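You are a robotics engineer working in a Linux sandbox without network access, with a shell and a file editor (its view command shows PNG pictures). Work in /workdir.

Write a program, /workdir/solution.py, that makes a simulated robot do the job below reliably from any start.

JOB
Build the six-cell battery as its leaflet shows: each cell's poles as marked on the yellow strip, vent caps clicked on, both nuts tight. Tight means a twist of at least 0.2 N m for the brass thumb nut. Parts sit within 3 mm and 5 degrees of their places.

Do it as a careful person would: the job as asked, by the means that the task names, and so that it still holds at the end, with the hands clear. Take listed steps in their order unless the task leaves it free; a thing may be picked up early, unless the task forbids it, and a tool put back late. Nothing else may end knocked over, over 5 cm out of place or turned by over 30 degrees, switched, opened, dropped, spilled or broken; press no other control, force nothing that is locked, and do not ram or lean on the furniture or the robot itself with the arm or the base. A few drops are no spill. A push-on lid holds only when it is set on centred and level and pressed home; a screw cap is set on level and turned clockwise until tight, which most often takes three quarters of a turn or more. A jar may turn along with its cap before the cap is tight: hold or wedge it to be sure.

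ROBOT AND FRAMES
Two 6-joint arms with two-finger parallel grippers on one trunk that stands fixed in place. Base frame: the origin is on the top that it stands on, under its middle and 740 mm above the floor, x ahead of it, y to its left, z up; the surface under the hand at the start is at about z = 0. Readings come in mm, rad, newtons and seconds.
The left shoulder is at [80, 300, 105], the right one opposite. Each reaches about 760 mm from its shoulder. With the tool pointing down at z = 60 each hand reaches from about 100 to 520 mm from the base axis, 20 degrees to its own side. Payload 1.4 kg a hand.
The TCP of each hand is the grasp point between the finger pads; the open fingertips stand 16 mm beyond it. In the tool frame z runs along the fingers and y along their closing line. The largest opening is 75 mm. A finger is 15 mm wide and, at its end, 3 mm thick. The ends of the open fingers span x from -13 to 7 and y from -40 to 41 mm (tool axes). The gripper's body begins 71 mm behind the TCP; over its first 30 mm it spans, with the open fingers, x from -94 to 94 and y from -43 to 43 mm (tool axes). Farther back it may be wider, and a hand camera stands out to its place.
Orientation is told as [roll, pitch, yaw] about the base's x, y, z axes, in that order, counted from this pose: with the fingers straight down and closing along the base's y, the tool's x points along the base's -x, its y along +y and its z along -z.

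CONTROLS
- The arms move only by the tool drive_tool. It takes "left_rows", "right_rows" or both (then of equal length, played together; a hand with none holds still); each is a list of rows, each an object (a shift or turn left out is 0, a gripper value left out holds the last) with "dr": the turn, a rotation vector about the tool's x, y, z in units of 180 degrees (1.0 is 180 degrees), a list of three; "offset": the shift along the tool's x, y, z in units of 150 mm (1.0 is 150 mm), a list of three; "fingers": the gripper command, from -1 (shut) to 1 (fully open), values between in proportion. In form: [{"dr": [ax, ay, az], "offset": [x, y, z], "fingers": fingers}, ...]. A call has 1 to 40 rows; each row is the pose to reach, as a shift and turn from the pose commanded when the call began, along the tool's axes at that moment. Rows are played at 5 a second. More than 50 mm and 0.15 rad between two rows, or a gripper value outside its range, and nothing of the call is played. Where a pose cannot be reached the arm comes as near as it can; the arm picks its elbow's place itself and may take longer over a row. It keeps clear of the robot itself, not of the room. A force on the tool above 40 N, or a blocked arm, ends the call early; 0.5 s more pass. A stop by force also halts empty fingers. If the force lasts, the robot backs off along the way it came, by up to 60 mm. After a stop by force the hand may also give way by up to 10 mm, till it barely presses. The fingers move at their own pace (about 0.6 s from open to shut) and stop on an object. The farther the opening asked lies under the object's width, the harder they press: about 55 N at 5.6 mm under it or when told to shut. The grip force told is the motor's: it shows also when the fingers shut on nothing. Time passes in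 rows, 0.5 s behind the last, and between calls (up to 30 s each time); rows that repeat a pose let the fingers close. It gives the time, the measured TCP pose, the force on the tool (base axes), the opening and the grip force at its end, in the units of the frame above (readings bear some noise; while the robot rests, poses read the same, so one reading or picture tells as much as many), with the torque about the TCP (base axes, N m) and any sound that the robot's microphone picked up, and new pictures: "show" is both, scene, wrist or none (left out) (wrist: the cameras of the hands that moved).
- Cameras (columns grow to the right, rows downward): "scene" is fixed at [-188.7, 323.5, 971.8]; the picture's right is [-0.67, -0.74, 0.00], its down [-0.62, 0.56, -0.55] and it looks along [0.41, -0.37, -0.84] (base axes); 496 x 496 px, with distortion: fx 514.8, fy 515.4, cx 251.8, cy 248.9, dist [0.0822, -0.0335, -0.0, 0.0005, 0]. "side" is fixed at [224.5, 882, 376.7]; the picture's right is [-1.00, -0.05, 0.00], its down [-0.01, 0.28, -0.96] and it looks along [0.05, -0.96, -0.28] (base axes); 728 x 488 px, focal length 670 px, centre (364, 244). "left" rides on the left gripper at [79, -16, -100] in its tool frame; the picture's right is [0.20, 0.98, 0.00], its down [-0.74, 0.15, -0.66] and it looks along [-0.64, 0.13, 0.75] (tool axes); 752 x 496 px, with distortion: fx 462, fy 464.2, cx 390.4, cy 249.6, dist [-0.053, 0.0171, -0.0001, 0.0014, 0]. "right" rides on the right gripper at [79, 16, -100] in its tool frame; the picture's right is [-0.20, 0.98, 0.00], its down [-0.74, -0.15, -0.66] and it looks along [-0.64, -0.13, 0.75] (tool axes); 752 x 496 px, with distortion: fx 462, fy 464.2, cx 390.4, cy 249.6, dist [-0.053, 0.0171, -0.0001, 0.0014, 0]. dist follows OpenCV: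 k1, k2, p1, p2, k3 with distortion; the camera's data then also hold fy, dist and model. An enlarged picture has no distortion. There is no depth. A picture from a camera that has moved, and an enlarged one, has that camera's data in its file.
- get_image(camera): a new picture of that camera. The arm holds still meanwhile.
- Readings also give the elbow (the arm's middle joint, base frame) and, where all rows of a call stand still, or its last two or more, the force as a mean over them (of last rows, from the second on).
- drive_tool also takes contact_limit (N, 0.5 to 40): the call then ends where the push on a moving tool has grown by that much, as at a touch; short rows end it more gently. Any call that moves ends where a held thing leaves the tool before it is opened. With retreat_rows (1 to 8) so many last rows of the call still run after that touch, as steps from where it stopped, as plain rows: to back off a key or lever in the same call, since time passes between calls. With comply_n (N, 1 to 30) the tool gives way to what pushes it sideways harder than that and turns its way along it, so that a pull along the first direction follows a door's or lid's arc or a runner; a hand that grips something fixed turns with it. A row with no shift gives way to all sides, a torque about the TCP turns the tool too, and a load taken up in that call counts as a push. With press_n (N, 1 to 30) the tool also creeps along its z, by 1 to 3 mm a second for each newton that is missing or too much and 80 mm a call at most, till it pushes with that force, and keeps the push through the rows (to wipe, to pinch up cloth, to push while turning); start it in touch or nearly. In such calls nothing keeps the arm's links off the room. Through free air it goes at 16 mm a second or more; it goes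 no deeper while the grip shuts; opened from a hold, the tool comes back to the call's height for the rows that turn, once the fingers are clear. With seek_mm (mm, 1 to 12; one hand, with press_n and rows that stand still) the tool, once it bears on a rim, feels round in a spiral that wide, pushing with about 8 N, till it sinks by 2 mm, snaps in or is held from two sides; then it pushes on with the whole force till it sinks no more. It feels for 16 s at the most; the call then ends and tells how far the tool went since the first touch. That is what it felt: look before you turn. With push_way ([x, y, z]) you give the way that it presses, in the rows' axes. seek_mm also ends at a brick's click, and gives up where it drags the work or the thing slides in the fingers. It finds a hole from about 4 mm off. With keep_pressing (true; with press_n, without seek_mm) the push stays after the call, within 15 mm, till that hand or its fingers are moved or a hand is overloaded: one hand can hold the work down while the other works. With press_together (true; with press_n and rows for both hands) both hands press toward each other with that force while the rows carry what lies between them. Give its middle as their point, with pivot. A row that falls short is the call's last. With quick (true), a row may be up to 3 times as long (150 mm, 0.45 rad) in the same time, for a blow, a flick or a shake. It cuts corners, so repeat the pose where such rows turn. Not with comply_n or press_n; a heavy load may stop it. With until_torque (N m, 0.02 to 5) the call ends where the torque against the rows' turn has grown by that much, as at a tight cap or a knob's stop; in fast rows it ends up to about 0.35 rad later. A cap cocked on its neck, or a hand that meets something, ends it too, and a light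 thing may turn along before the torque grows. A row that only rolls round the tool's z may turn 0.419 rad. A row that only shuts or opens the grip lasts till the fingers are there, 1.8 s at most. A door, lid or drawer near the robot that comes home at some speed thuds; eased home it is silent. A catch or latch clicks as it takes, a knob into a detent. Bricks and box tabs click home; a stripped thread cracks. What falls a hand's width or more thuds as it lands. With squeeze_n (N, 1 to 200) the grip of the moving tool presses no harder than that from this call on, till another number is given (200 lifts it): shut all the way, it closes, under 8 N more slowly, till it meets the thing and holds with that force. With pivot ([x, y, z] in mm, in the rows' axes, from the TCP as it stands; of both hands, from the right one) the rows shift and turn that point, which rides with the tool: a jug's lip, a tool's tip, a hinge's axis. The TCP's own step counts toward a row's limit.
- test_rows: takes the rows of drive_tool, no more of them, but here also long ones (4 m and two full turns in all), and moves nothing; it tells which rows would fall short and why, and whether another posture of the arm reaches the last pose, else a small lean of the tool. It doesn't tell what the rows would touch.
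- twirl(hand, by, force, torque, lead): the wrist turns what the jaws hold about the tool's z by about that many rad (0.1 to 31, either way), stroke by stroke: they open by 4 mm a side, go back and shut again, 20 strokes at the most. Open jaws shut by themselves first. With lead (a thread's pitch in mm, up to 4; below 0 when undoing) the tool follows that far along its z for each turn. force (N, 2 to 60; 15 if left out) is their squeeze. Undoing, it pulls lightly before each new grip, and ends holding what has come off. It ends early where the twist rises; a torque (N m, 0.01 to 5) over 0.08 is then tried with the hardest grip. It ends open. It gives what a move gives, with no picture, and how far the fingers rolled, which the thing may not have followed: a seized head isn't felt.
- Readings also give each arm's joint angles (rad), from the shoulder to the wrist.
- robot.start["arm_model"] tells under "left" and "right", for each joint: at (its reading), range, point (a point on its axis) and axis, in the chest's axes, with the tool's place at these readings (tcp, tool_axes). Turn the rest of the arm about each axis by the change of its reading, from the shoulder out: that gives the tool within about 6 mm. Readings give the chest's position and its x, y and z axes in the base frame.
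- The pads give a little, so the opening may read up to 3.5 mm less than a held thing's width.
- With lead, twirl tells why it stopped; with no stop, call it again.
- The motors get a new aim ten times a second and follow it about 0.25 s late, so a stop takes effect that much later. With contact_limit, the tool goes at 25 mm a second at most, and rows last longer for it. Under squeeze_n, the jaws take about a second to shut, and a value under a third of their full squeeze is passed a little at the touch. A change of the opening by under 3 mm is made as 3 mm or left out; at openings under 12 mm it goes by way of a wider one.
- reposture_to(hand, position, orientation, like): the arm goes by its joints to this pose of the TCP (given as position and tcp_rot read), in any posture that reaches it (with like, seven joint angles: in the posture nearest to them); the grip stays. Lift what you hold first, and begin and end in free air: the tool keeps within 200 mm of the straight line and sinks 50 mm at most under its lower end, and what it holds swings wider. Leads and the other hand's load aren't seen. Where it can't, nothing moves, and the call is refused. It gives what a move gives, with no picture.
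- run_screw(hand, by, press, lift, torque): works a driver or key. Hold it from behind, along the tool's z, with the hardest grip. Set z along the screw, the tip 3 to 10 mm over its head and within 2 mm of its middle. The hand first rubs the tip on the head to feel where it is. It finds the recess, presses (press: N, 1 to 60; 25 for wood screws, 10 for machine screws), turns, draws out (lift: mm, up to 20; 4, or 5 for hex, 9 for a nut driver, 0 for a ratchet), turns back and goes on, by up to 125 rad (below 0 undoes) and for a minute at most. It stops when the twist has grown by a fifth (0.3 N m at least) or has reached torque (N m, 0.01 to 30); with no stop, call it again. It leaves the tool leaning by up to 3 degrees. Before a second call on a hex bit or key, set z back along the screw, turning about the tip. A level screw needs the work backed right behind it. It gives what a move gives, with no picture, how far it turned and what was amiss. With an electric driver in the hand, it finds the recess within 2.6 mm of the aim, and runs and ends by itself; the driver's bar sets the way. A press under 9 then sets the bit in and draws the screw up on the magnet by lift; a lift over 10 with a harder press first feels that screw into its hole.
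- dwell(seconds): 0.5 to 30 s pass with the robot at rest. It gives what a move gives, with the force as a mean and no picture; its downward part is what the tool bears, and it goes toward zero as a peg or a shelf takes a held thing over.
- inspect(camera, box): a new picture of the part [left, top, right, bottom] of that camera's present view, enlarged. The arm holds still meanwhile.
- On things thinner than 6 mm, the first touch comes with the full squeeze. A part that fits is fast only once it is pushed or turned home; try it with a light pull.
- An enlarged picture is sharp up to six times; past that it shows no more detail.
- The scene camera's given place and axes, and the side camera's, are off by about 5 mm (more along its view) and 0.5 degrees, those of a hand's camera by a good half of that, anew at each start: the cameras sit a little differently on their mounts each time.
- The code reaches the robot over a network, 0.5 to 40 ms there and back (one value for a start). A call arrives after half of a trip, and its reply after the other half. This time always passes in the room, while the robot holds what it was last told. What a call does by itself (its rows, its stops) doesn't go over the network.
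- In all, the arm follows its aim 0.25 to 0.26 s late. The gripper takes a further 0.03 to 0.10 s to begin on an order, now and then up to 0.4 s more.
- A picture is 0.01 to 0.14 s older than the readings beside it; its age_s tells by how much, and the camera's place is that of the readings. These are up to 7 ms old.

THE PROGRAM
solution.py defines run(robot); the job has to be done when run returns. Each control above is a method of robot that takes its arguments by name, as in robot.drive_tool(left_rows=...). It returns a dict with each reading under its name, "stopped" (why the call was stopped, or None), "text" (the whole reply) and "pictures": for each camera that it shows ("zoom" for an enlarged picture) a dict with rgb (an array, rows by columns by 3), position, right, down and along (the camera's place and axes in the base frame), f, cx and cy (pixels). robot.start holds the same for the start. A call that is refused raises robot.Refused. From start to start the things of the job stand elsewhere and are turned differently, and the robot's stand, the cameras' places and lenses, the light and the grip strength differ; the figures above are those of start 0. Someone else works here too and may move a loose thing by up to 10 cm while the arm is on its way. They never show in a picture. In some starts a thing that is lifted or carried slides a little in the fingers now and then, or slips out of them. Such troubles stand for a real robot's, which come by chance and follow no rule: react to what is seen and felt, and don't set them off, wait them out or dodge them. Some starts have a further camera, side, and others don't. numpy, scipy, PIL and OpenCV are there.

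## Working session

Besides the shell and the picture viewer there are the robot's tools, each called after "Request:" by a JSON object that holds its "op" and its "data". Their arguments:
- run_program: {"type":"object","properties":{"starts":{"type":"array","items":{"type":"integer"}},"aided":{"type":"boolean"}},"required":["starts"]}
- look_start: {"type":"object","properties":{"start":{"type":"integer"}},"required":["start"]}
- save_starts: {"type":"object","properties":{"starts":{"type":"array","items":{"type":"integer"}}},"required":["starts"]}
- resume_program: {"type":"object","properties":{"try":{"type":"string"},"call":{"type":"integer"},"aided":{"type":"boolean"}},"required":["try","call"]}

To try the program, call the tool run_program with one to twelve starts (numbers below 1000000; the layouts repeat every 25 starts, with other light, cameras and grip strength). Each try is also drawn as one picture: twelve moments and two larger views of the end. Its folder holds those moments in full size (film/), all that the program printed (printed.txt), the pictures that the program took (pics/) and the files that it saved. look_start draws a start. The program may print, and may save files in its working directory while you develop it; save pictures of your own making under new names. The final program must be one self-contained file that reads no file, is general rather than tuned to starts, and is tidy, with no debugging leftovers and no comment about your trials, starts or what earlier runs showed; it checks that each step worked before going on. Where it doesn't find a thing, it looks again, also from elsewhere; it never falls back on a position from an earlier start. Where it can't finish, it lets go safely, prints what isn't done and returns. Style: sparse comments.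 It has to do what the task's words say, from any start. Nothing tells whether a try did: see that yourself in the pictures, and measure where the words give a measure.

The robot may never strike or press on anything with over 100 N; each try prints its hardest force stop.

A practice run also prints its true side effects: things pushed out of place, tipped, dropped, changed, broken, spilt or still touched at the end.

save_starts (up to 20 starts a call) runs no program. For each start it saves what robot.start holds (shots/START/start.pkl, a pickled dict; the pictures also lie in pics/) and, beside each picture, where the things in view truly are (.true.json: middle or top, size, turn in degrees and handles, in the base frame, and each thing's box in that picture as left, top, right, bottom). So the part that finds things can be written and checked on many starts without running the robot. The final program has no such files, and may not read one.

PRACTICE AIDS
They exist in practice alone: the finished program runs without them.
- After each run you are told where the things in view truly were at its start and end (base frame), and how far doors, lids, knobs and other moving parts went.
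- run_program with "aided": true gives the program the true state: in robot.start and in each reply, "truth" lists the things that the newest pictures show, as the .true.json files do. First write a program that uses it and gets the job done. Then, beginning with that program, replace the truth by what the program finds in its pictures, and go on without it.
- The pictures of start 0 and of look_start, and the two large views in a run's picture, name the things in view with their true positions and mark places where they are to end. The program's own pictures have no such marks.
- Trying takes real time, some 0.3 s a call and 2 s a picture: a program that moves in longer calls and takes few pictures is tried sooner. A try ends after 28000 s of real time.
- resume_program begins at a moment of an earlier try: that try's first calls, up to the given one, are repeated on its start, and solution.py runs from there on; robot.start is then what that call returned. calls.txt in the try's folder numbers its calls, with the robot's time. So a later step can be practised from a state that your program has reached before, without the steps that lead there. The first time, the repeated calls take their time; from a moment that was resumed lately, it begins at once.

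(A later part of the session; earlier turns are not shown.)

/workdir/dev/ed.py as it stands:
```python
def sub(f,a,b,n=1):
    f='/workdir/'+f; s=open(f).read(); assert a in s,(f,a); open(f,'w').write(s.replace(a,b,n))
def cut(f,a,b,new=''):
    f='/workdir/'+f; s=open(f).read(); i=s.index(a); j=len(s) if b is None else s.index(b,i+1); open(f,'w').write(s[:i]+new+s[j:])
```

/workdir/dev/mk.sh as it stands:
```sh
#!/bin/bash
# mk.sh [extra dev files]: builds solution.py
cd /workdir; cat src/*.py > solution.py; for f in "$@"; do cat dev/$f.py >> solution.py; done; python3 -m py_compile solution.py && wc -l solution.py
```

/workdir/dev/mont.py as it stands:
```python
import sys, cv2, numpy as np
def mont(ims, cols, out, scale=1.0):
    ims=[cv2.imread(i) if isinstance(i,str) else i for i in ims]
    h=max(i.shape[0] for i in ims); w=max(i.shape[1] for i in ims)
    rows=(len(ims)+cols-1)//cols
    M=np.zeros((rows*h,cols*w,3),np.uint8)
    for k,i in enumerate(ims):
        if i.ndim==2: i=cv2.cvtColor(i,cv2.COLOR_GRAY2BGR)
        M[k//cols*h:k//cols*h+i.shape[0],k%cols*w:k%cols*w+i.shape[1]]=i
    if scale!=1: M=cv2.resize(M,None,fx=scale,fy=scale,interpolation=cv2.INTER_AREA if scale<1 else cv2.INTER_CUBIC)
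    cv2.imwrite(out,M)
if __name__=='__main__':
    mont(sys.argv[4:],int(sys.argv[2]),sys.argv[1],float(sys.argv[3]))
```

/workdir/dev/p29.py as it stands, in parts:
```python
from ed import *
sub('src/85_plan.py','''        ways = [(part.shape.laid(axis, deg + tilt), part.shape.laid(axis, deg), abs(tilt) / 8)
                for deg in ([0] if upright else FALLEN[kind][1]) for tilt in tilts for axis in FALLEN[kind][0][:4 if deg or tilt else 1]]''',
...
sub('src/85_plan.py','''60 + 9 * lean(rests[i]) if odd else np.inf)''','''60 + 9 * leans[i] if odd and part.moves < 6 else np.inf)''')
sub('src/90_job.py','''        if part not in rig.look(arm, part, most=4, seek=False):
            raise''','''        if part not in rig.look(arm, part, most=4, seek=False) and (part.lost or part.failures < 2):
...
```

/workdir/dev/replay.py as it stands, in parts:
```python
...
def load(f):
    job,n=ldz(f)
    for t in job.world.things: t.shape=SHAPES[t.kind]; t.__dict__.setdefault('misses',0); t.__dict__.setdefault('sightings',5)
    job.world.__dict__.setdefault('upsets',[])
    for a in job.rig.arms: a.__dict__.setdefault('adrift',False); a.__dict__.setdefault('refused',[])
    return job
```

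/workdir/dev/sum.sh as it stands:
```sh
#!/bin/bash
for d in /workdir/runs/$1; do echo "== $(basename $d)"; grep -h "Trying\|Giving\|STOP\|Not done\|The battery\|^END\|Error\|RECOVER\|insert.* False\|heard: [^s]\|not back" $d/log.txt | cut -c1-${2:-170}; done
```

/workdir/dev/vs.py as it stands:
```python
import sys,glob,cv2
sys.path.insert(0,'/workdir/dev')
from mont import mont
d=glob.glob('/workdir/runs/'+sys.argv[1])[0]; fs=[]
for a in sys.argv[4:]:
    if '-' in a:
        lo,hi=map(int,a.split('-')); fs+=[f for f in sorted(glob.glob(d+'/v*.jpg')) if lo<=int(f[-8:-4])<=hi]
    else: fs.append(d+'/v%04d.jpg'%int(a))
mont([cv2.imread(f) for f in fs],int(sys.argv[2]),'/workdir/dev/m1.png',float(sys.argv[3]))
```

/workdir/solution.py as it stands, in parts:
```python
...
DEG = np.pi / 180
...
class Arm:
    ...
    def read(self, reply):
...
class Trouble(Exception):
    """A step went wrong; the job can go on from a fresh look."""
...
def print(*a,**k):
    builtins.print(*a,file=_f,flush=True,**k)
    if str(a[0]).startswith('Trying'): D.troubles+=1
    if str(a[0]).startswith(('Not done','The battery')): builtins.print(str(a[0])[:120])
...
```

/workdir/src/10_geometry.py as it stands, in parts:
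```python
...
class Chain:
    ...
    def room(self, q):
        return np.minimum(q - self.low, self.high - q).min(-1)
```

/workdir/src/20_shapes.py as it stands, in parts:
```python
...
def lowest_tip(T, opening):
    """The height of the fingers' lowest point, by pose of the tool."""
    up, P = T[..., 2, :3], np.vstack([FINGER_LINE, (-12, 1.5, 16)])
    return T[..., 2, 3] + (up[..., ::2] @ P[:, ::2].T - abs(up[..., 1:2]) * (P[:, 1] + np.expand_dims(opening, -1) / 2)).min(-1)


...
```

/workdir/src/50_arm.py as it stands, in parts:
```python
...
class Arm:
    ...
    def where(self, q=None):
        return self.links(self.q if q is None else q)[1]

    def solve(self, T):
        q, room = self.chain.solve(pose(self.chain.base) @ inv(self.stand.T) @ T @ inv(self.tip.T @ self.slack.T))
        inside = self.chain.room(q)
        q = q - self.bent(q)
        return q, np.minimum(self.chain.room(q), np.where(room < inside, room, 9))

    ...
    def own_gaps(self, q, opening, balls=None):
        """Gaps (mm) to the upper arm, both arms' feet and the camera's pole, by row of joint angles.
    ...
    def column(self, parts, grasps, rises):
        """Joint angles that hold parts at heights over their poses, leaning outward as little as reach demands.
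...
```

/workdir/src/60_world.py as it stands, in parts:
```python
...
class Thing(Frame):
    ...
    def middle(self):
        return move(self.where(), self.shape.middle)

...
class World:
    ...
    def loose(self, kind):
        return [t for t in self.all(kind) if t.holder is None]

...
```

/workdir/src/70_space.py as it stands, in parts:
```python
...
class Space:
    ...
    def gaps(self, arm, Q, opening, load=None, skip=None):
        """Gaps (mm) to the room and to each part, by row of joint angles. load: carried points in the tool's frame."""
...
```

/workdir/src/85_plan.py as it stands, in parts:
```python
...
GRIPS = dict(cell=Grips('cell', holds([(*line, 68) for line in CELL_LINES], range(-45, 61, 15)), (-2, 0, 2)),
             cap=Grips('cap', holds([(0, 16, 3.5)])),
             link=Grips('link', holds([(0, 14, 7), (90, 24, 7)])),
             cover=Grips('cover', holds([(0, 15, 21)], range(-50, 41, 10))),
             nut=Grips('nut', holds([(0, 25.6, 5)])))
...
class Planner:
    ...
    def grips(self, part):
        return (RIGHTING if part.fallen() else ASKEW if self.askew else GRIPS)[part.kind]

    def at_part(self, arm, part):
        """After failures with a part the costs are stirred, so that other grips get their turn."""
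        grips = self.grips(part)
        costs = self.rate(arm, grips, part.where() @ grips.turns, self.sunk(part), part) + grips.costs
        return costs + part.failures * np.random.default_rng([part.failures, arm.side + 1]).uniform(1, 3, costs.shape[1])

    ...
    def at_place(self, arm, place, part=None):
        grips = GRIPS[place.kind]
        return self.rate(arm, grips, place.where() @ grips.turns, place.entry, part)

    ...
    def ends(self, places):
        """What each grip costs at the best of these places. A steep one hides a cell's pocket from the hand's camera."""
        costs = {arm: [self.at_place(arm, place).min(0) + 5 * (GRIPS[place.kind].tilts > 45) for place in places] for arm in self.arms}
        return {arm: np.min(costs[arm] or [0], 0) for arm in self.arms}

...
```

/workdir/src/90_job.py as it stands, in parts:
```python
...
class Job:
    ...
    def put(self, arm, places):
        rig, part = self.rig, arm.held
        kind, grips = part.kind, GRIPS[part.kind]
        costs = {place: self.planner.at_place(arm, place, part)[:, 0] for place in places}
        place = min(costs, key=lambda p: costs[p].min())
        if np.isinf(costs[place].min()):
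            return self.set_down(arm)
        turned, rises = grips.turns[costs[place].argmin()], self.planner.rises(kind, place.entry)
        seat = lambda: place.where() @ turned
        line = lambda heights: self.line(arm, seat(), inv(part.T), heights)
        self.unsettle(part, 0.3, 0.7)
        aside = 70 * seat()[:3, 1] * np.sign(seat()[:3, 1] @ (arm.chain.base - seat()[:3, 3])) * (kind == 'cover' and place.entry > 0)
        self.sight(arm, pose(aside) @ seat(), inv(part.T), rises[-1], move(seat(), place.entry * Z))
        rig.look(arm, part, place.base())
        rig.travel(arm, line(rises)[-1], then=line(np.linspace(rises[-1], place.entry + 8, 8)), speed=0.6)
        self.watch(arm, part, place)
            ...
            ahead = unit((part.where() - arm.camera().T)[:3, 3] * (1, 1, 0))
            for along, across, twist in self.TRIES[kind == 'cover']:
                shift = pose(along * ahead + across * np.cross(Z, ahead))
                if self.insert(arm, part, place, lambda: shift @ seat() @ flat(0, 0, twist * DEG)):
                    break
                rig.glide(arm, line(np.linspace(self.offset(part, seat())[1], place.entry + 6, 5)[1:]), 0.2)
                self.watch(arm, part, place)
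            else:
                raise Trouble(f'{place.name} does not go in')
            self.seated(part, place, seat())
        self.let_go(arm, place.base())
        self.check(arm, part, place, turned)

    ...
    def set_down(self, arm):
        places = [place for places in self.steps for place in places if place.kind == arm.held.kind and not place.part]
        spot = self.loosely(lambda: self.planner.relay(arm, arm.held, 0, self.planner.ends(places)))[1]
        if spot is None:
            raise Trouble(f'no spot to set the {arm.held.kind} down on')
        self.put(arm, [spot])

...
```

```bash
cd /workdir; export OMP_NUM_THREADS=1; cat > dev/p32.py <<'E'
from ed import *
sub('src/90_job.py','''        if np.isinf(costs[place].min()):
            return self.set_down(arm)
''','''        steep = kind == 'cap' and place.holder and part.moves < 2 and abs(part.T[2, 2]) < np.cos(46 * DEG)
        if np.isinf(costs[place].min()) or steep:
            return self.set_down(arm)
''')
sub('src/90_job.py','''            else:
                raise Trouble(f'{place.name} does not go in')
''','''            else:
                part.failures += part.failures % 3 == 0
                raise Trouble(f'{place.name} does not go in')
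''')
sub('src/85_plan.py','''[self.at_place(arm, place).min(0) + 5 * (GRIPS[place.kind].tilts > 45) for place in places]''','''[self.at_place(arm, place).min(0) + np.clip(GRIPS[place.kind].tilts - 42, 0, 5) for place in places]''')
E
cd dev; python3 p32.py; cd ..; dev/mk.sh; head -20 solution.py; grep -n "#" solution.py | grep -v "# ---" | cut -c1-170; python3 - <<'E'
import ast,re,collections
s=open('/workdir/solution.py').read(); t=ast.parse(s)
names=set()
for n in ast.walk(t):
    if isinstance(n,(ast.FunctionDef,ast.ClassDef)): names.add(n.name)
    if isinstance(n,ast.Name) and isinstance(n.ctx,ast.Store): names.add(n.id)
    if isinstance(n,ast.Attribute) and isinstance(n.ctx,ast.Store): names.add(n.attr)
    if isinstance(n,ast.arg): names.add(n.arg)
c=collections.Counter(re.findall(r'\w+',s))
print([n for n in names if c[n]<2]); print(max(map(len,s.split('\n'))),sum(len(l)>140 for l in s.split('\n')))
E
```

```text
2527 solution.py
"""Builds the six-cell battery: cells, vent caps, links, cover and thumb nuts, in the leaflet's order."""
import itertools

import cv2
import numpy as np

cv2.setNumThreads(1)
X, Y, Z = np.eye(3)
DEG = np.pi / 180


# ---------------------------------------------------------------- geometry

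def turn(v):
    return cv2.Rodrigues(np.asarray(v, float))[0]


def turn_of(R):
    return cv2.Rodrigues(np.ascontiguousarray(R[:3, :3]))[0].ravel()

401:    s.hull[0, 3] = s.hi[0] = 90  # its prop
408:# One finger, y counted from its inner face: the outline that its camera sees, and two convex pieces that hold it.
467:# Colours of each stuff once the table reads TABLE_RGB: log red/green, log green/blue, log brightness, and their spreads.
538:            # Between the arms, the commonest warm colour is the table's.
808:TUCKED = np.array([-0.4, 1.8, 1.45, 0, 0])  # slews past the pole and the walls
1015:# To find a part: its telling stuff, the least area of that (mm2), turns to try, how far to look round it, in what steps.
1020:# How a part that has fallen over can lie on the table: the axes that it tips about, and the angles.
1231:                    if other.kind == 'carrier' and depth < np.inf:  # its strip
1750:    # By kind: turns that leave the part alike, the rise that frees the fingers, and the height to lift it by.
1782:# For tight corners: the closing line slants, and the fingers square the part as they shut.
1798:# The height over its place at which a part first meets what takes it. A nut's place is where the thread begins.
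1820:    # Tilts and heights from which a part that is let go comes to stand, and those from which it comes to lie.
2011:    # How near a part must be over its place before it goes down.
2015:    # Where else to aim if it doesn't go in: mm along and across the line of sight, and degrees. For the rest, and for the cover.
2019:    # Twists (N m) as read, with the joints' friction: from where a nut bears, and where it is well tight.
2053:        # One nut run home alone would tip the cover, so the other is brought down to it first.
['__matmul__']
181 15
```

```bash
cd /workdir; export OMP_NUM_THREADS=1; cat > dev/p33.py <<'E'
from ed import *
sub('src/85_plan.py','np.clip(GRIPS[place.kind].tilts - 42, 0, 5)','5 * (GRIPS[place.kind].tilts > 45)')
sub('src/90_job.py',"place.holder and part.moves < 2 and abs","place.holder and max(part.moves, part.failures) < 2 and abs")
E
cd dev; python3 p33.py; cd ..; dev/mk.sh hooks r_job; rm -rf bak/src_j; cp -r src bak/src_j
```

```text
2668 solution.py
```

Request:
{"op": "run_program", "data": {"starts": [180,181,195,198,199,192]}}

```text
start 180: the program ran to its end; ended at 1737 s after 1081 calls; force stops 0; side effects: none; picture: runs/046_start180/film.png
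truly, at the start (base frame, mm): blue cell carrier middle [370.0, -11.0, 72.0], turned 91.0 degrees; wet cell middle [104.0, 106.0, 53.0], turned 92.0 degrees; wet cell middle [481.0, 281.0, 53.0], turned 121.0 degrees; wet cell middle [265.0, -57.0, 53.0], turned -162.0 degrees; wet cell middle [394.0, 224.0, 53.0], turned 31.0 degrees; wet cell middle [256.0, 244.0, 53.0], turned 60.0 degrees; wet cell middle [388.0, 367.0, 53.0], turned 56.0 degrees; cell link middle [509.0, -233.0, 12.0], turned 16.0 degrees; cell link middle [601.0, -319.0, 12.0], turned 68.0 degrees; cell link middle [306.0, -332.0, 12.0], turned -168.0 degrees; cell link middle [190.0, -155.0, 12.0], turned -71.0 degrees; cell link middle [281.0, 140.0, 12.0], turned 112.0 degrees; clear cover middle [470.0, -34.0, 20.0], turned -92.0 degrees; vent cap middle [144.0, -76.0, 8.0], turned -115.0 degrees; vent cap middle [601.0, -226.0, 8.0], turned 37.0 degrees; vent cap middle [498.0, -313.0, 8.0], turned 174.0 degrees
truly, at the end (base frame, mm): blue cell carrier middle [370.0, -11.0, 72.0], turned 91.0 degrees; wet cell middle [371.0, -116.0, 61.0], turned 91.0 degrees; wet cell middle [369.0, 10.0, 60.0], turned -89.0 degrees; wet cell middle [370.0, -74.0, 60.0], turned -89.0 degrees; wet cell middle [370.0, -32.0, 60.0], turned 91.0 degrees; wet cell middle [367.0, 94.0, 60.0], turned -89.0 degrees; wet cell middle [369.0, 52.0, 60.0], turned 91.0 degrees; cell link middle [350.0, 72.0, 112.0], turned 91.0 degrees; cell link middle [387.0, -53.0, 112.0], turned 91.0 degrees; cell link middle [353.0, -95.0, 113.0], turned -89.0 degrees; cell link middle [351.0, -12.0, 113.0], turned -89.0 degrees; cell link middle [386.0, 30.0, 112.0], turned 91.0 degrees; clear cover middle [369.0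, -10.0, 144.0], turned -89.0 degrees; vent cap middle [369.0, 52.0, 106.0], turned 179.0 degrees; vent cap middle [371.0, -116.0, 106.0], turned 117.0 degrees; vent cap middle [370.0, -74.0, 106.0], turned -179.0 degrees
The battery is built.

start 181: the program ran to its end; ended at 1533 s after 918 calls; force stops 0; side effects: none; picture: runs/046_start181/film.png
truly, at the start (base frame, mm): blue cell carrier middle [358.0, -267.0, 72.0], turned -91.0 degrees; wet cell middle [236.0, -298.0, 53.0], turned 89.0 degrees; wet cell middle [585.0, 8.0, 53.0], turned -37.0 degrees; wet cell middle [433.0, 124.0, 53.0], turned 7.0 degrees; wet cell middle [179.0, -67.0, 53.0], turned 26.0 degrees; wet cell middle [285.0, -62.0, 53.0], turned 81.0 degrees; wet cell middle [156.0, 31.0, 53.0], turned 86.0 degrees; cell link middle [144.0, -391.0, 12.0], turned -151.0 degrees; cell link middle [474.0, -534.0, 12.0], turned 168.0 degrees; cell link middle [407.0, -531.0, 12.0], turned -107.0 degrees; cell link middle [274.0, -598.0, 12.0], turned 70.0 degrees; cell link middle [218.0, -445.0, 12.0], turned -48.0 degrees; clear cover middle [464.0, -300.0, 20.0], turned -89.0 degrees; vent cap middle [217.0, -251.0, 8.0], turned 18.0 degrees; vent cap middle [183.0, -565.0, 8.0], turned 122.0 degrees; vent cap middle [387.0, -690.0, 8.0], turned 170.0 degrees
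truly, at the end (base frame, mm): blue cell carrier middle [358.0, -267.0, 72.0], turned -91.0 degrees; wet cell middle [361.0, -163.0, 61.0], turned -91.0 degrees; wet cell middle [357.0, -288.0, 60.0], turned 88.0 degrees; wet cell middle [355.0, -372.0, 60.0], turned 89.0 degrees; wet cell middle [356.0, -331.0, 60.0], turned -92.0 degrees; wet cell middle [358.0, -246.0, 61.0], turned -91.0 degrees; wet cell middle [360.0, -204.0, 61.0], turned 89.0 degrees; cell link middle [340.0, -308.0, 112.0], turned 88.0 degrees; cell link middle [376.0, -267.0, 112.0], turned -92.0 degrees; cell link middle [342.0, -226.0, 113.0], turned 87.0 degrees; cell link middle [378.0, -184.0, 113.0], turned -90.0 degrees; cell link middle [373.0, -352.0, 112.0], turned 88.0 degrees; clear cover middle [359.0, -267.0, 144.0], turned -92.0 degrees; vent cap middle [358.0, -246.0, 106.0], turned 83.0 degrees; vent cap middle [360.0, -204.0, 106.0], turned 156.0 degrees; vent cap middle [355.0, -372.0, 106.0], turned -101.0 degrees
The battery is built.

start 195: the program ran to its end; ended at 1637 s after 945 calls; force stops 0; side effects: none; picture: runs/046_start195/film.png
truly, at the start (base frame, mm): blue cell carrier middle [340.0, -102.0, 72.0], turned -87.0 degrees; wet cell middle [364.0, 223.0, 53.0], turned 55.0 degrees; wet cell middle [22.0, 115.0, 53.0], turned -124.0 degrees; wet cell middle [194.0, -82.0, 53.0], turned 155.0 degrees; wet cell middle [196.0, 66.0, 53.0], turned 37.0 degrees; wet cell middle [438.0, 257.0, 53.0], turned 40.0 degrees; wet cell middle [569.0, 211.0, 53.0], turned -99.0 degrees; cell link middle [469.0, -486.0, 12.0], turned 173.0 degrees; cell link middle [178.0, -181.0, 12.0], turned -113.0 degrees; cell link middle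 [90.0, -450.0, 12.0], turned -144.0 degrees; cell link middle [173.0, -319.0, 12.0], turned 43.0 degrees; cell link middle [447.0, -323.0, 12.0], turned 81.0 degrees; clear cover middle [475.0, -55.0, 20.0], turned -90.0 degrees; vent cap middle [416.0, -137.0, 8.0], turned 99.0 degrees; vent cap middle [386.0, -416.0, 8.0], turned 99.0 degrees; vent cap middle [92.0, -131.0, 8.0], turned -29.0 degrees
truly, at the end (base frame, mm): blue cell carrier middle [340.0, -102.0, 72.0], turned -87.0 degrees; wet cell middle [337.0, -39.0, 61.0], turned 93.0 degrees; wet cell middle [345.0, -206.0, 60.0], turned 93.0 degrees; wet cell middle [339.0, -81.0, 61.0], turned -87.0 degrees; wet cell middle [343.0, -164.0, 60.0], turned -87.0 degrees; wet cell middle [335.0, 3.0, 61.0], turned -87.0 degrees; wet cell middle [341.0, -123.0, 60.0], turned 92.0 degrees; cell link middle [324.0, -144.0, 112.0], turned -87.0 degrees; cell link middle [357.0, -101.0, 112.0], turned 93.0 degrees; cell link middle [320.0, -61.0, 113.0], turned -87.0 degrees; cell link middle [361.0, -184.0, 112.0], turned 93.0 degrees; cell link middle [352.0, -17.0, 113.0], turned 93.0 degrees; clear cover middle [341.0, -101.0, 144.0], turned -87.0 degrees; vent cap middle [335.0, 3.0, 106.0], turned -22.0 degrees; vent cap middle [343.0, -164.0, 106.0], turned 107.0 degrees; vent cap middle [345.0, -206.0, 106.0], turned -21.0 degrees
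The battery is built.

start 198: the program ran to its end; ended at 939 s after 577 calls; force stops 0; side effects: none; picture: runs/046_start198/film.png
truly, at the start (base frame, mm): blue cell carrier middle [336.0, -168.0, 72.0], turned -83.0 degrees; wet cell middle [136.0, -167.0, 53.0], turned 82.0 degrees; wet cell middle [332.0, 227.0, 53.0], turned -81.0 degrees; wet cell middle [267.0, 54.0, 53.0], turned -135.0 degrees; wet cell middle [195.0, 107.0, 53.0], turned -154.0 degrees; wet cell middle [592.0, 165.0, 53.0], turned 85.0 degrees; wet cell middle [343.0, 47.0, 53.0], turned 16.0 degrees; cell link middle [477.0, -370.0, 12.0], turned -18.0 degrees; cell link middle [385.0, -451.0, 12.0], turned 165.0 degrees; cell link middle [332.0, -536.0, 12.0], turned 31.0 degrees; cell link middle [54.0, -511.0, 12.0], turned -105.0 degrees; cell link middle [174.0, -292.0, 12.0], turned -163.0 degrees; clear cover middle [465.0, -117.0, 20.0], turned 100.0 degrees; vent cap middle [452.0, -592.0, 8.0], turned -7.0 degrees; vent cap middle [235.0, -294.0, 8.0], turned 70.0 degrees; vent cap middle [202.0, -455.0, 8.0], turned -6.0 degrees
truly, at the end (base frame, mm): blue cell carrier middle [336.0, -168.0, 72.0], turned -83.0 degrees; wet cell middle [348.0, -273.0, 61.0], turned 97.0 degrees; wet cell middle [323.0, -64.0, 61.0], turned -83.0 degrees; wet cell middle [344.0, -231.0, 61.0], turned -83.0 degrees; wet cell middle [333.0, -148.0, 61.0], turned -83.0 degrees; wet cell middle [338.0, -190.0, 61.0], turned 97.0 degrees; wet cell middle [328.0, -106.0, 61.0], turned 97.0 degrees; cell link middle [323.0, -212.0, 113.0], turned -81.0 degrees; cell link middle [342.0, -83.0, 113.0], turned -84.0 degrees; cell link middle [363.0, -249.0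, 113.0], turned 96.0 degrees; cell link middle [352.0, -166.0, 113.0], turned 97.0 degrees; cell link middle [258.0, -228.0, 7.0], turned -52.0 degrees; clear cover middle [465.0, -117.0, 20.0], turned 100.0 degrees; vent cap middle [348.0, -273.0, 106.0], turned 89.0 degrees; vent cap middle [338.0, -190.0, 106.0], turned 135.0 degrees; vent cap middle [328.0, -106.0, 106.0], turned 7.0 degrees
SystemError('too long')

start 199: the program ran to its end; ended at 2040 s after 1149 calls; force stops 0; side effects: none; picture: runs/046_start199/film.png
truly, at the start (base frame, mm): blue cell carrier middle [320.0, -213.0, 72.0], turned -91.0 degrees; wet cell middle [163.0, -24.0, 53.0], turned 58.0 degrees; wet cell middle [248.0, 271.0, 53.0], turned -76.0 degrees; wet cell middle [340.0, 139.0, 53.0], turned -156.0 degrees; wet cell middle [504.0, 205.0, 53.0], turned -84.0 degrees; wet cell middle [430.0, 120.0, 53.0], turned 35.0 degrees; wet cell middle [285.0, 32.0, 53.0], turned -143.0 degrees; cell link middle [317.0, -600.0, 12.0], turned -19.0 degrees; cell link middle [200.0, -436.0, 12.0], turned 80.0 degrees; cell link middle [48.0, -447.0, 12.0], turned -132.0 degrees; cell link middle [473.0, -400.0, 12.0], turned 120.0 degrees; cell link middle [211.0, -361.0, 12.0], turned 147.0 degrees; clear cover middle [470.0, -173.0, 20.0], turned -89.0 degrees; vent cap middle [234.0, -217.0, 8.0], turned -101.0 degrees; vent cap middle [158.0, -229.0, 8.0], turned -44.0 degrees; vent cap middle [434.0, -456.0, 8.0], turned 38.0 degrees
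truly, at the end (base frame, mm): blue cell carrier middle [320.0, -213.0, 72.0], turned -91.0 degrees; wet cell middle [320.0, -192.0, 60.0], turned -91.0 degrees; wet cell middle [320.0, -150.0, 60.0], turned 89.0 degrees; wet cell middle [320.0, -276.0, 60.0], turned -91.0 degrees; wet cell middle [320.0, -234.0, 60.0], turned 89.0 degrees; wet cell middle [320.0, -318.0, 60.0], turned 89.0 degrees; wet cell middle [321.0, -108.0, 61.0], turned -91.0 degrees; cell link middle [303.0, -255.0, 112.0], turned -90.0 degrees; cell link middle [337.0, -213.0, 112.0], turned -91.0 degrees; cell link middle [338.0, -298.0, 112.0], turned -90.0 degrees; cell link middle [338.0, -129.0, 113.0], turned -91.0 degrees; cell link middle [303.0, -170.0, 112.0], turned 90.0 degrees; clear cover middle [321.0, -214.0, 144.0], turned -91.0 degrees; vent cap middle [321.0, -108.0, 106.0], turned -67.0 degrees; vent cap middle [320.0, -150.0, 106.0], turned -46.0 degrees; vent cap middle [320.0, -192.0, 106.0], turned 98.0 degrees
The battery is built.

start 192: the program ran to its end; ended at 954 s after 515 calls; force stops 0; side effects: none; picture: runs/046_start192/film.png
truly, at the start (base frame, mm): blue cell carrier middle [250.0, -32.0, 72.0], turned -177.0 degrees; wet cell middle [125.0, -177.0, 53.0], turned -89.0 degrees; wet cell middle [339.0, 181.0, 53.0], turned -64.0 degrees; wet cell middle [268.0, 88.0, 53.0], turned -21.0 degrees; wet cell middle [52.0, 94.0, 53.0], turned -26.0 degrees; wet cell middle [302.0, -227.0, 53.0], turned 174.0 degrees; wet cell middle [481.0, 163.0, 53.0], turned 77.0 degrees; cell link middle [132.0, -561.0, 12.0], turned -174.0 degrees; cell link middle [420.0, -445.0, 12.0], turned -108.0 degrees; cell link middle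 [330.0, -129.0, 12.0], turned -106.0 degrees; cell link middle [307.0, -459.0, 12.0], turned -162.0 degrees; cell link middle [206.0, -247.0, 12.0], turned -78.0 degrees; clear cover middle [468.0, -43.0, 20.0], turned 90.0 degrees; vent cap middle [466.0, -482.0, 8.0], turned -56.0 degrees; vent cap middle [396.0, -324.0, 8.0], turned 43.0 degrees; vent cap middle [52.0, -442.0, 8.0], turned -82.0 degrees
truly, at the end (base frame, mm): blue cell carrier middle [250.0, -32.0, 72.0], turned -177.0 degrees; wet cell middle [313.0, -29.0, 61.0], turned 3.0 degrees; wet cell middle [229.0, -34.0, 61.0], turned 3.0 degrees; wet cell middle [187.0, -35.0, 61.0], turned -177.0 degrees; wet cell middle [355.0, -26.0, 61.0], turned -177.0 degrees; wet cell middle [271.0, -31.0, 61.0], turned -176.0 degrees; wet cell middle [145.0, -38.0, 61.0], turned 3.0 degrees; cell link middle [132.0, -561.0, 12.0], turned -174.0 degrees; cell link middle [420.0, -445.0, 12.0], turned -108.0 degrees; cell link middle [330.0, -129.0, 12.0], turned -106.0 degrees; cell link middle [307.0, -459.0, 12.0], turned -162.0 degrees; cell link middle [206.0, -247.0, 12.0], turned -78.0 degrees; clear cover middle [473.0, -47.0, 20.0], turned 87.0 degrees; vent cap middle [229.0, -34.0, 106.0], turned 71.0 degrees; vent cap middle [145.0, -38.0, 106.0], turned 139.0 degrees; vent cap middle [52.0, -442.0, 8.0], turned -82.0 degrees
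SystemError('too long')
```

```bash
cd /workdir; dev/sum.sh '046*' 150
```

```text
== 046_start180
  insert 421-427 0.3s vent cap 6 False off [4.38 4.31 1.44 0.  ] rel [-3.52 -2.6   4.32] F [-0.4 -1.6  4.2] q [ 1.01  0.74  0.83  1.24 -0.48 -0.9 ]
  insert 611-619 1.1s the cover False off [ 1.49 19.09  0.37  0.13] rel [-1.49  0.07 19.09] F [-0.9 -0.6  4.2] q [0.67 0.41 1.11 1.27 0.4  0.87]
  insert 622-629 1.1s the cover False off [ 0.3  19.12  0.22  0.03] rel [ 0.29 -0.05 19.12] F [-0.3  0.   4.1] q [0.67 0.41 1.12 1.26 0.4  0.87]
  insert 632-640 1.0s the cover False off [ 2.46 19.1   0.22  0.13] rel [ 2.1   1.28 19.1 ] F [1.3 0.  4.9] q [0.66 0.43 1.1  1.28 0.4  0.88]
  insert 643-650 1.0s the cover False off [ 1.03 19.13  0.05  0.17] rel [ 0.94 -0.39 19.13] F [0.4 0.3 3.7] q [0.66 0.41 1.13 1.25 0.4  0.86]
  insert 653-662 1.2s the cover False off [ 1.03 19.11  0.72  0.17] rel [ 0.74 -0.69 19.11] F [-1.  -0.1  2.8] q [0.66 0.43 1.09 1.28 0.41 0.87]
The battery is built.
END 1081 1736.9 real 2160
== 046_start181
The battery is built.
END 918 1532.7 real 1894
== 046_start192
   STOP 67 stopped in row 5 (left hand): the held thing left the tool; the commanded pose is now the measured one
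Trying again: the left arm was stopped: stopped in row 5 (left hand): the held thing left the tool; the commanded pose is now the measured one
RECOVER 67 136.6 [('left', array([339., 181., 182.]), 0.0)]
   STOP 84 stopped in row 7 (left hand): the held thing left the tool; the commanded pose is now the measured one
Trying again: the left arm was stopped: stopped in row 7 (left hand): the held thing left the tool; the commanded pose is now the measured one
RECOVER 84 168.3 [('left', array([346., 180., 203.]), 0.0)]
   STOP 181 stopped in row 17 (left hand): the held thing left the tool; the commanded pose is now the measured one
   SOUND 181 heard: thud
Trying again: the left arm was stopped: stopped in row 17 (left hand): the held thing left the tool; the commanded pose is now the measured one
RECOVER 181 341.7 [('left', array([252., 206., 110.]), 0.0)]
Trying again: the cell is not under the hand
RECOVER 193 400.6 [('left', array([345., 122.,  72.]), 48.0)]
Trying again: no free way for the left arm
RECOVER 242 496.7 [('left', array([260., 172., 203.]), 51.8)]
Trying again: no free way for the left arm
RECOVER 244 509.5 [('left', array([246., 181., 254.]), 51.8)]
Trying again: the right arm fell short of its aim
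RECOVER 466 874.3 [('right', array([  55., -445.,   55.]), 37.8)]
Trying again: the right arm fell short of its aim
RECOVER 499 922.4 [('right', array([  50., -447.,   57.]), 38.2)]
Trying again: the right arm fell short of its aim
RECOVER 507 937.1 [('right', array([  52., -444.,   36.]), 38.2)]
Trying again: the right arm fell short of its aim
RECOVER 513 951.3 [('right', array([  36., -450.,   65.]), 38.2)]
    if D.n>D.most or D.troubles>D.patience or time.process_time()>1300: raise SystemError('too long')
SystemError: too long
END 515 954.3 real 1057
== 046_start195
Trying again: the cap is not under the hand
RECOVER 263 438.8 [('right', array([ 340., -431.,   38.]), 38.4)]
The battery is built.
END 945 1636.9 real 1988
== 046_start198
   STOP 104 stopped in row 6 (right hand): the held thing left the tool; the commanded pose is now the measured one
Trying again: the right arm was stopped: stopped in row 6 (right hand): the held thing left the tool; the commanded pose is now the measured one
RECOVER 104 194.4 [('right', array([264.,  48., 179.]), 0.0)]
  insert 395-405 0.4s vent cap 6 False off [0.71 1.   3.08 0.  ] rel [ 0.64 -0.3   1.  ] F [-1.9  0.1  2.3] q [ 0.09 -0.44  2.29  0.57  0.02  0.02]
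   STOP 529 stopped in row 24 (right hand): the held thing left the tool; the commanded pose is now the measured one
   SOUND 529 heard: thud
Trying again: the right arm was stopped: stopped in row 24 (right hand): the held thing left the tool; the commanded pose is now the measured one
RECOVER 529 836.9 [('right', array([ 215., -229.,  207.]), 0.0)]
Trying again: no link can be brought to its place
RECOVER 540 864.5 [('right', array([ 268., -279.,  187.]), 39.9)]
Trying again: no link can be brought to its place
RECOVER 545 872.4 [('right', array([ 303., -309.,  183.]), 39.9)]
Trying again: no link can be brought to its place
RECOVER 550 882.0 [('right', array([ 217., -269.,  187.]), 39.9)]
Trying again: no link can be brought to its place
RECOVER 555 894.3 [('right', array([ 237., -247.,  185.]), 39.9)]
Trying again: no link can be brought to its place
RECOVER 560 906.9 [('right', array([ 336., -111.,  198.]), 39.9)]
Trying again: no link can be brought to its place
RECOVER 565 915.5 [('right', array([ 271., -400.,  219.]), 39.9)]
Trying again: no link can be brought to its place
RECOVER 570 925.5 [('right', array([ 178., -385.,  228.]), 39.9)]
Trying again: no link can be brought to its place
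RECOVER 575 936.5 [('right', array([272., -79., 230.]), 39.9)]
    if D.n>D.most or D.troubles>D.patience or time.process_time()>1300: raise SystemError('too long')
SystemError: too long
END 577 939.2 real 1034
== 046_start199
   STOP 69 stopped in row 6 (right hand): the held thing left the tool; the commanded pose is now the measured one
Trying again: the right arm was stopped: stopped in row 6 (right hand): the held thing left the tool; the commanded pose is now the measured one
RECOVER 69 126.0 [('right', array([166., -29., 196.]), 0.0)]
   STOP 163 stopped in row 6 (left hand): the held thing left the tool; the commanded pose is now the measured one
   SOUND 163 heard: thud
Trying again: the left arm was stopped: stopped in row 6 (left hand): the held thing left the tool; the commanded pose is now the measured one
RECOVER 163 317.7 [('left', array([181., 188., 221.]), 0.0)]
   STOP 197 stopped in row 7 (right hand): the held thing left the tool; the commanded pose is now the measured one
Trying again: the right arm was stopped: stopped in row 7 (right hand): the held thing left the tool; the commanded pose is now the measured one
RECOVER 197 389.3 [('right', array([217., -19., 139.]), 0.0)]
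   STOP 279 stopped in row 8 (left hand): the held thing left the tool; the commanded pose is now the measured one
   SOUND 279 heard: thud
Trying again: the left arm was stopped: stopped in row 8 (left hand): the held thing left the tool; the commanded pose is now the measured one
RECOVER 279 537.3 [('left', array([196.,  46., 231.]), 0.0)]
   STOP 299 stopped in row 10 (left hand): the held thing left the tool; the commanded pose is now the measured one
   SOUND 299 heard: thud
Trying again: the left arm was stopped: stopped in row 10 (left hand): the held thing left the tool; the commanded pose is now the measured one
RECOVER 299 576.6 [('left', array([222.,   5., 129.]), 0.0)]
Trying again: the link is not under the hand
RECOVER 594 1025.2 [('right', array([ 201., -433.,   44.]), 36.0)]
The battery is built.
END 1149 2040.1 real 2381
```

```bash
cd /workdir; export OMP_NUM_THREADS=1; awk '/RECOVER 529/{f=1} f{print; n++} n>24{exit}' runs/046_start198/log.txt | cut -c1-150;  awk '/^ADVANCE 4[56]/{f=1} f{print}' runs/046_start192/log.txt | grep -v "look\|settle" | cut -c1-150 | head -32; cat > dev/t84.py <<'E'
from replay import *
job=load('runs/046_start192/job0466.pkl'); a=job.rig.arms[1]; a.refused=[]
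L=pickle.load(open('runs/046_start192/log.pkl','rb'))
for e in L:
    if e['n'] in (464,465,466,497,498,499,505,506,507,511,512,513):
        q=e['C'][-1]; print(e['n'],e['rows'],q,e['q'],'own',a.own_gaps(q[None],38.),'at q',a.own_gaps(e['q'][None],38.),'room',a.chain.room(q),a.where(q)[:3,3].round(),a.where(q)[:3,2], job.space.gaps(a,q,38.)[0,:4])
E
PYTHONPATH=$PYTHONPATH:dev python3 dev/t84.py
```

```text
RECOVER 529 836.9 [('right', array([ 215., -229.,  207.]), 0.0)]
   forget link [ 226.   -219.72  185.79]
   look 533 W car=76 cov=71 cel=78 cel=75 cel=74 cel=80 cel=81 lin!27
   look 535 W car=53 cel=63 lin=62 lin=54 cel=77 cel=74 cel!0 nut=92 cap=84 cap=93 lin=44
   found link [ 254. -234.] z 7 up [-0.  1. -0.] 0.82 call 537
   look 537 W car=85 cov=88 cel=84 cel=86 cel=80 cel=83 lin=83 lin=79 lin=79 cap=73 lin=82
ADVANCE 537 t=856 cpu=133 done 16 things 22
   look 538 S car=86 cov=91 cel=87 cel=80 cel=83 cel=60 cel=69 cel=70 lin=85 lin=84 lin=73 lin=90 lin=80 nut=91 cap=84 cap!0 cap=79 cap=74 cap=73 cap=
  choose 538-538 0.2s none
  choose 538-538 0.2s none
  choose 538-538 0.1s none
  choose 538-538 0.2s none
  choose 538-538 0.1s none
   look 540 W car=84 cov=91 cel=81 cel=54 cel=71 cel!0 lin=76 lin=92 lin=73 lin=82 lin=76
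Trying again: no link can be brought to its place
RECOVER 540 864.5 [('right', array([ 268., -279.,  187.]), 39.9)]
   look 542 W car=83 cov=90 cel=87 cel=68 cel=63 cel!0 lin=75
ADVANCE 542 t=867 cpu=137 done 16 things 22
   look 543 S car=84 cov=90 cel=84 cel=78 cel=79 cel=60 cel=57 cel=71 lin=83 lin=87 lin=81 lin=86 lin=76 nut=91 cap=80 cap=78 cap=77 cap=74 cap=70 cap
  choose 543-543 0.2s none
  choose 543-543 0.3s none
  choose 543-543 0.1s none
  choose 543-543 0.2s none
  choose 543-543 0.1s none
   look 545 W car=85 cov=84 cel=82 cel=73 cel=70 cel=42 lin=73 lin=82 cel=76 lin=84 lin=73
ADVANCE 463 t=866 cpu=221 done 10 things 22
  choose 463-463 1.2s cost 5.2 right cap at [  52. -444.] -> ['vent cap 1', 'vent cap 3']
Trying again: the right arm fell short of its aim
RECOVER 466 874.3 [('right', array([  55., -445.,   55.]), 37.8)]
ADVANCE 468 t=877 cpu=223 done 10 things 22
  choose 468-468 1.1s cost 6.3 right cap at [ 129. -237.] -> ['vent cap 1', 'vent cap 3']
  hold 476-476 0.0s w 14.2 q [-0.01  0.    2.48  1.16  0.26 -0.45]
  take 468-478 1.6s w 14.2 in hand [-4.82 -0.05 22.97] [ 0.47  0.   -0.88]
   SOUND 489 heard: snap
  insert 482-490 0.4s vent cap 1 True off [1.54 1.21 2.39 0.  ] rel [ 0.76 -1.34  1.21] F [-0.1 -0.3  0.5] q [ 0.46  0.26  1.71  1.03  0.43 -1.99]
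  check 493-496 0.5s vent cap 1 off [0.51 0.37 2.13 0.  ] rel [0.5  0.09 0.37]
ADVANCE 496 t=914 cpu=228 done 11 things 22
  choose 496-496 0.5s cost 8.9 right cap at [  54. -444.] -> ['vent cap 3']
Trying again: the right arm fell short of its aim
RECOVER 499 922.4 [('right', array([  50., -447.,   57.]), 38.2)]
ADVANCE 501 t=925 cpu=229 done 11 things 22
  choose 501-501 5.3s cost 12.8 right cap at [  52. -443.] -> ['vent cap 3']
Trying again: the right arm fell short of its aim
RECOVER 507 937.1 [('right', array([  52., -444.,   36.]), 38.2)]
ADVANCE 509 t=939 cpu=236 done 11 things 22
  choose 509-509 6.4s cost 14.4 right cap at [  53. -444.] -> ['vent cap 3']
Trying again: the right arm fell short of its aim
RECOVER 513 951.3 [('right', array([  36., -450.,   65.]), 38.2)]
Traceback (most recent call last):
  File "solution.py", line 2639, in play
    try: job.build()
         ~~~~~~~~~^^
  File "solution.py", line 2502, in build
    self.insist(self.advance, 9)
    ~~~~~~~~~~~^^^^^^^^^^^^^^^^^
  File "solution.py", line 2487, in insist
    return step()
464 25 [-1.02  0.15  2.07  1.48 -0.27  0.48] [-1.02  0.13  2.06  1.48 -0.25  0.49] own [25.43] at q [27.51] room 0.05105912551320113 [  72. -458.   85.] [-0.46  0.27 -0.85] [25.43 40.   27.56 40.  ]
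466 6 [-1.07  0.16  2.26  1.26 -0.27  0.49] [-1.08  0.12  2.22  1.33 -0.26  0.5 ] own [-0.31] at q [2.29] room 0.27944449173270813 [  55. -443.   37.] [-0.43  0.28 -0.86] [-0.31 23.32 37.06 40.  ]
497 24 [-1.78 -0.1   2.18  1.39  0.07 -0.31] [-1.77 -0.12  2.17  1.39  0.08 -0.32] own [11.12] at q [14.88] room 0.1501292257633977 [  47. -441.   83.] [ 0.15  0.25 -0.96] [11.12 40.   19.64 40.  ]
499 6 [-1.75 -0.04  2.31  1.17  0.06 -0.27] [-1.75 -0.06  2.24  1.26  0.07 -0.28] own [-1.09] at q [2.6] room 0.36723773525289993 [  48. -442.   35.] [ 0.13  0.24 -0.96] [-1.09 22.77 17.36 40.  ]
505 9 [-1.66 -0.31  2.46  1.04 -0.03 -0.37] [-1.67 -0.31  2.44  1.06 -0.02 -0.37] own [-1.84] at q [1.13] room 0.4918035752289802 [  49. -441.   32.] [-0.01  0.01 -1.  ] [-1.84 21.08 40.   40.  ]
507 4 [-1.66 -0.28  2.51  0.96 -0.03 -0.4 ] [-1.67 -0.31  2.44  1.06 -0.02 -0.37] own [-4.68] at q [0.79] room 0.5420218960609668 [  50. -441.   16.] [-0.01  0.01 -1.  ] [-4.68  4.25 40.   40.  ]
511 12 [-2.11  0.1   2.08  1.47  0.25 -0.42] [-2.1   0.09  2.09  1.46  0.24 -0.41] own [25.23] at q [21.62] room 0.06553135124275022 [  25. -461.   88.] [ 0.46  0.23 -0.86] [25.23 40.   29.1  40.  ]
513 6 [-2.05  0.1   2.31  1.24  0.28 -0.47] [-2.09  0.09  2.19  1.37  0.25 -0.43] own [-5.37] at q [1.43] room 0.30034722477399844 [  51. -443.   38.] [ 0.46  0.24 -0.85] [-5.37 24.77 40.   40.  ]
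```

```bash
cd /workdir; export OMP_NUM_THREADS=1; cat > dev/t85.py <<'E'
from replay import *
job=load('runs/046_start198/job0542.pkl'); P=job.planner; part=job.world.loose('link')[0]
print(part.where(),[(t.kind,t.middle().round()) for t in job.world.things if t.holder is None])
g=P.grips(part)
for arm in job.rig.arms:
    c=P.at_part(arm,part); print(arm.name,np.isfinite(c).sum())
    Ts=part.where()@g.turns; tools=Ts[:,None]@g.poses; room=arm.solve(tools)[1]
    ok=(abs(tools[...,2,1])<0.72)&(tools[...,2,2]<-0.2)
    tip=lowest_tip(tools,g.widths+8)
    rises=P.rises('link',0)
    for s,k in zip(*np.nonzero(ok&(tip>-1))):
        if room[s,k]>0:
            Q,leans=arm.column(Ts[s][None],g.poses[k][None],rises)
            G=job.space.gaps(arm,Q[0],g.widths[k]+8,skip=part)
            print(s,k,'w',g.widths[k],'z',tools[s,k,:3,2],'tip %.1f room %.2f'%(tip[s,k],room[s,k]),'leans',(leans[0]/DEG).round(),'gap',G.min(0)[:2].round(),G.min(0)[2:].min().round(),G.min(0).argmin())
E
PYTHONPATH=$PYTHONPATH:dev python3 dev/t85.py | cut -c1-600; python3 dev/vs.py 046_start198 2 0.7 537 540
```

```text
[[  -0.61   -0.      0.79  245.73]
 [   0.79   -0.      0.61 -240.29]
 [   0.      1.      0.      7.  ]
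 [   0.      0.      0.      1.  ]] [('leaflet', array([ 621., -215.,  131.])), ('carrier', array([ 333., -174.,   72.])), ('cover', array([ 463., -123.,   19.])), ('nut', array([ 180., -117.,    8.])), ('nut', array([ 34., -93.,   8.])), ('link', array([ 255., -233.,    7.]))]
left 0
right 0
1 82 w 24 z [-0.2  -0.16 -0.97] tip 0.4 room 0.49 leans [0. 0. 0. 0. 0. 0.] gap [40.  6.] -33.0 9
1 83 w 24 z [-0.1  -0.08 -0.99] tip 1.9 room 0.59 leans [0. 0. 0. 0. 0. 0.] gap [40.  8.] -27.0 14
1 84 w 24 z [ 0.  0. -1.] tip 3.5 room 0.69 leans [0. 0. 0. 0. 0. 0.] gap [35.  8.] -19.0 14
1 85 w 24 z [ 0.1   0.08 -0.99] tip 2.8 room 0.69 leans [0. 0. 0. 0. 0. 0.] gap [22.  8.] -21.0 9
1 86 w 24 z [ 0.2   0.16 -0.97] tip 2.2 room 0.59 leans [0. 0. 0. 0. 0. 0.] gap [9. 7.] -21.0 9
1 87 w 24 z [ 0.3   0.24 -0.92] tip 1.7 room 0.48 leans [0. 0. 0. 0. 0. 0.] gap [-1.  7.] -10.0 9
1 88 w 24 z [ 0.39  0.31 -0.87] tip 1.3 room 0.38 leans [0. 0. 0. 0. 0. 0.] gap [-8.  7.] 5.0 0
1 89 w 24 z [ 0.48  0.37 -0.79] tip 0.9 room 0.27 leans [0. 0. 0. 0. 0. 0.] gap [-14.   6.] 18.0 0
1 90 w 24 z [ 0.56  0.43 -0.71] tip 0.7 room 0.17 leans [0. 0. 0. 0. 0. 0.] gap [-18.   6.] 25.0 0
1 91 w 24 z [ 0.63  0.49 -0.61] tip 0.6 room 0.07 leans [0. 0. 0. 0. 0. 0.] gap [-14. -12.] 26.0 0
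1 130 w 58 z [-0.2  -0.16 -0.97] tip 0.4 room 0.50 leans [0. 0. 0. 0. 0. 0.] gap [40.  6.] -32.0 9
1 131 w 58 z [-0.1  -0.08 -0.99] tip 1.9 room 0.60 leans [0. 0. 0. 0. 0. 0.] gap [36.  8.] -22.0 14
1 132 w 58 z [ 0.  0. -1.] tip 3.5 room 0.69 leans [0. 0. 0. 0. 0. 0.] gap [24.  8.] -23.0 14
1 133 w 58 z [ 0.1   0.08 -0.99] tip 2.8 room 0.65 leans [0. 0. 0. 0. 0. 0.] gap [11.  8.] -21.0 9
1 134 w 58 z [ 0.2   0.16 -0.97] tip 2.2 room 0.55 leans [0. 0. 0. 0. 0. 0.] gap [-2.  7.] -12.0 25
1 135 w 58 z [ 0.3   0.24 -0.92] tip 1.7 room 0.45 leans [0. 0. 0. 0. 0. 0.] gap [-11.   7.] -2.0 0
1 136 w 58 z [ 0.39  0.31 -0.87] tip 1.3 room 0.35 leans [0. 0. 0. 0. 0. 0.] gap [-18.   7.] 10.0 0
1 137 w 58 z [ 0.48  0.37 -0.79] tip 0.9 room 0.25 leans [0. 0. 0. 0. 0. 0.] gap [-24.   6.] 22.0 0
1 138 w 58 z [ 0.56  0.43 -0.71] tip 0.7 room 0.16 leans [0. 0. 0. 0. 0. 0.] gap [-27.   6.] 27.0 0
1 139 w 58 z [ 0.63  0.49 -0.61] tip 0.6 room 0.07 leans [0. 0. 0. 0. 0. 0.] gap [-22. -12.] 28.0 0
```

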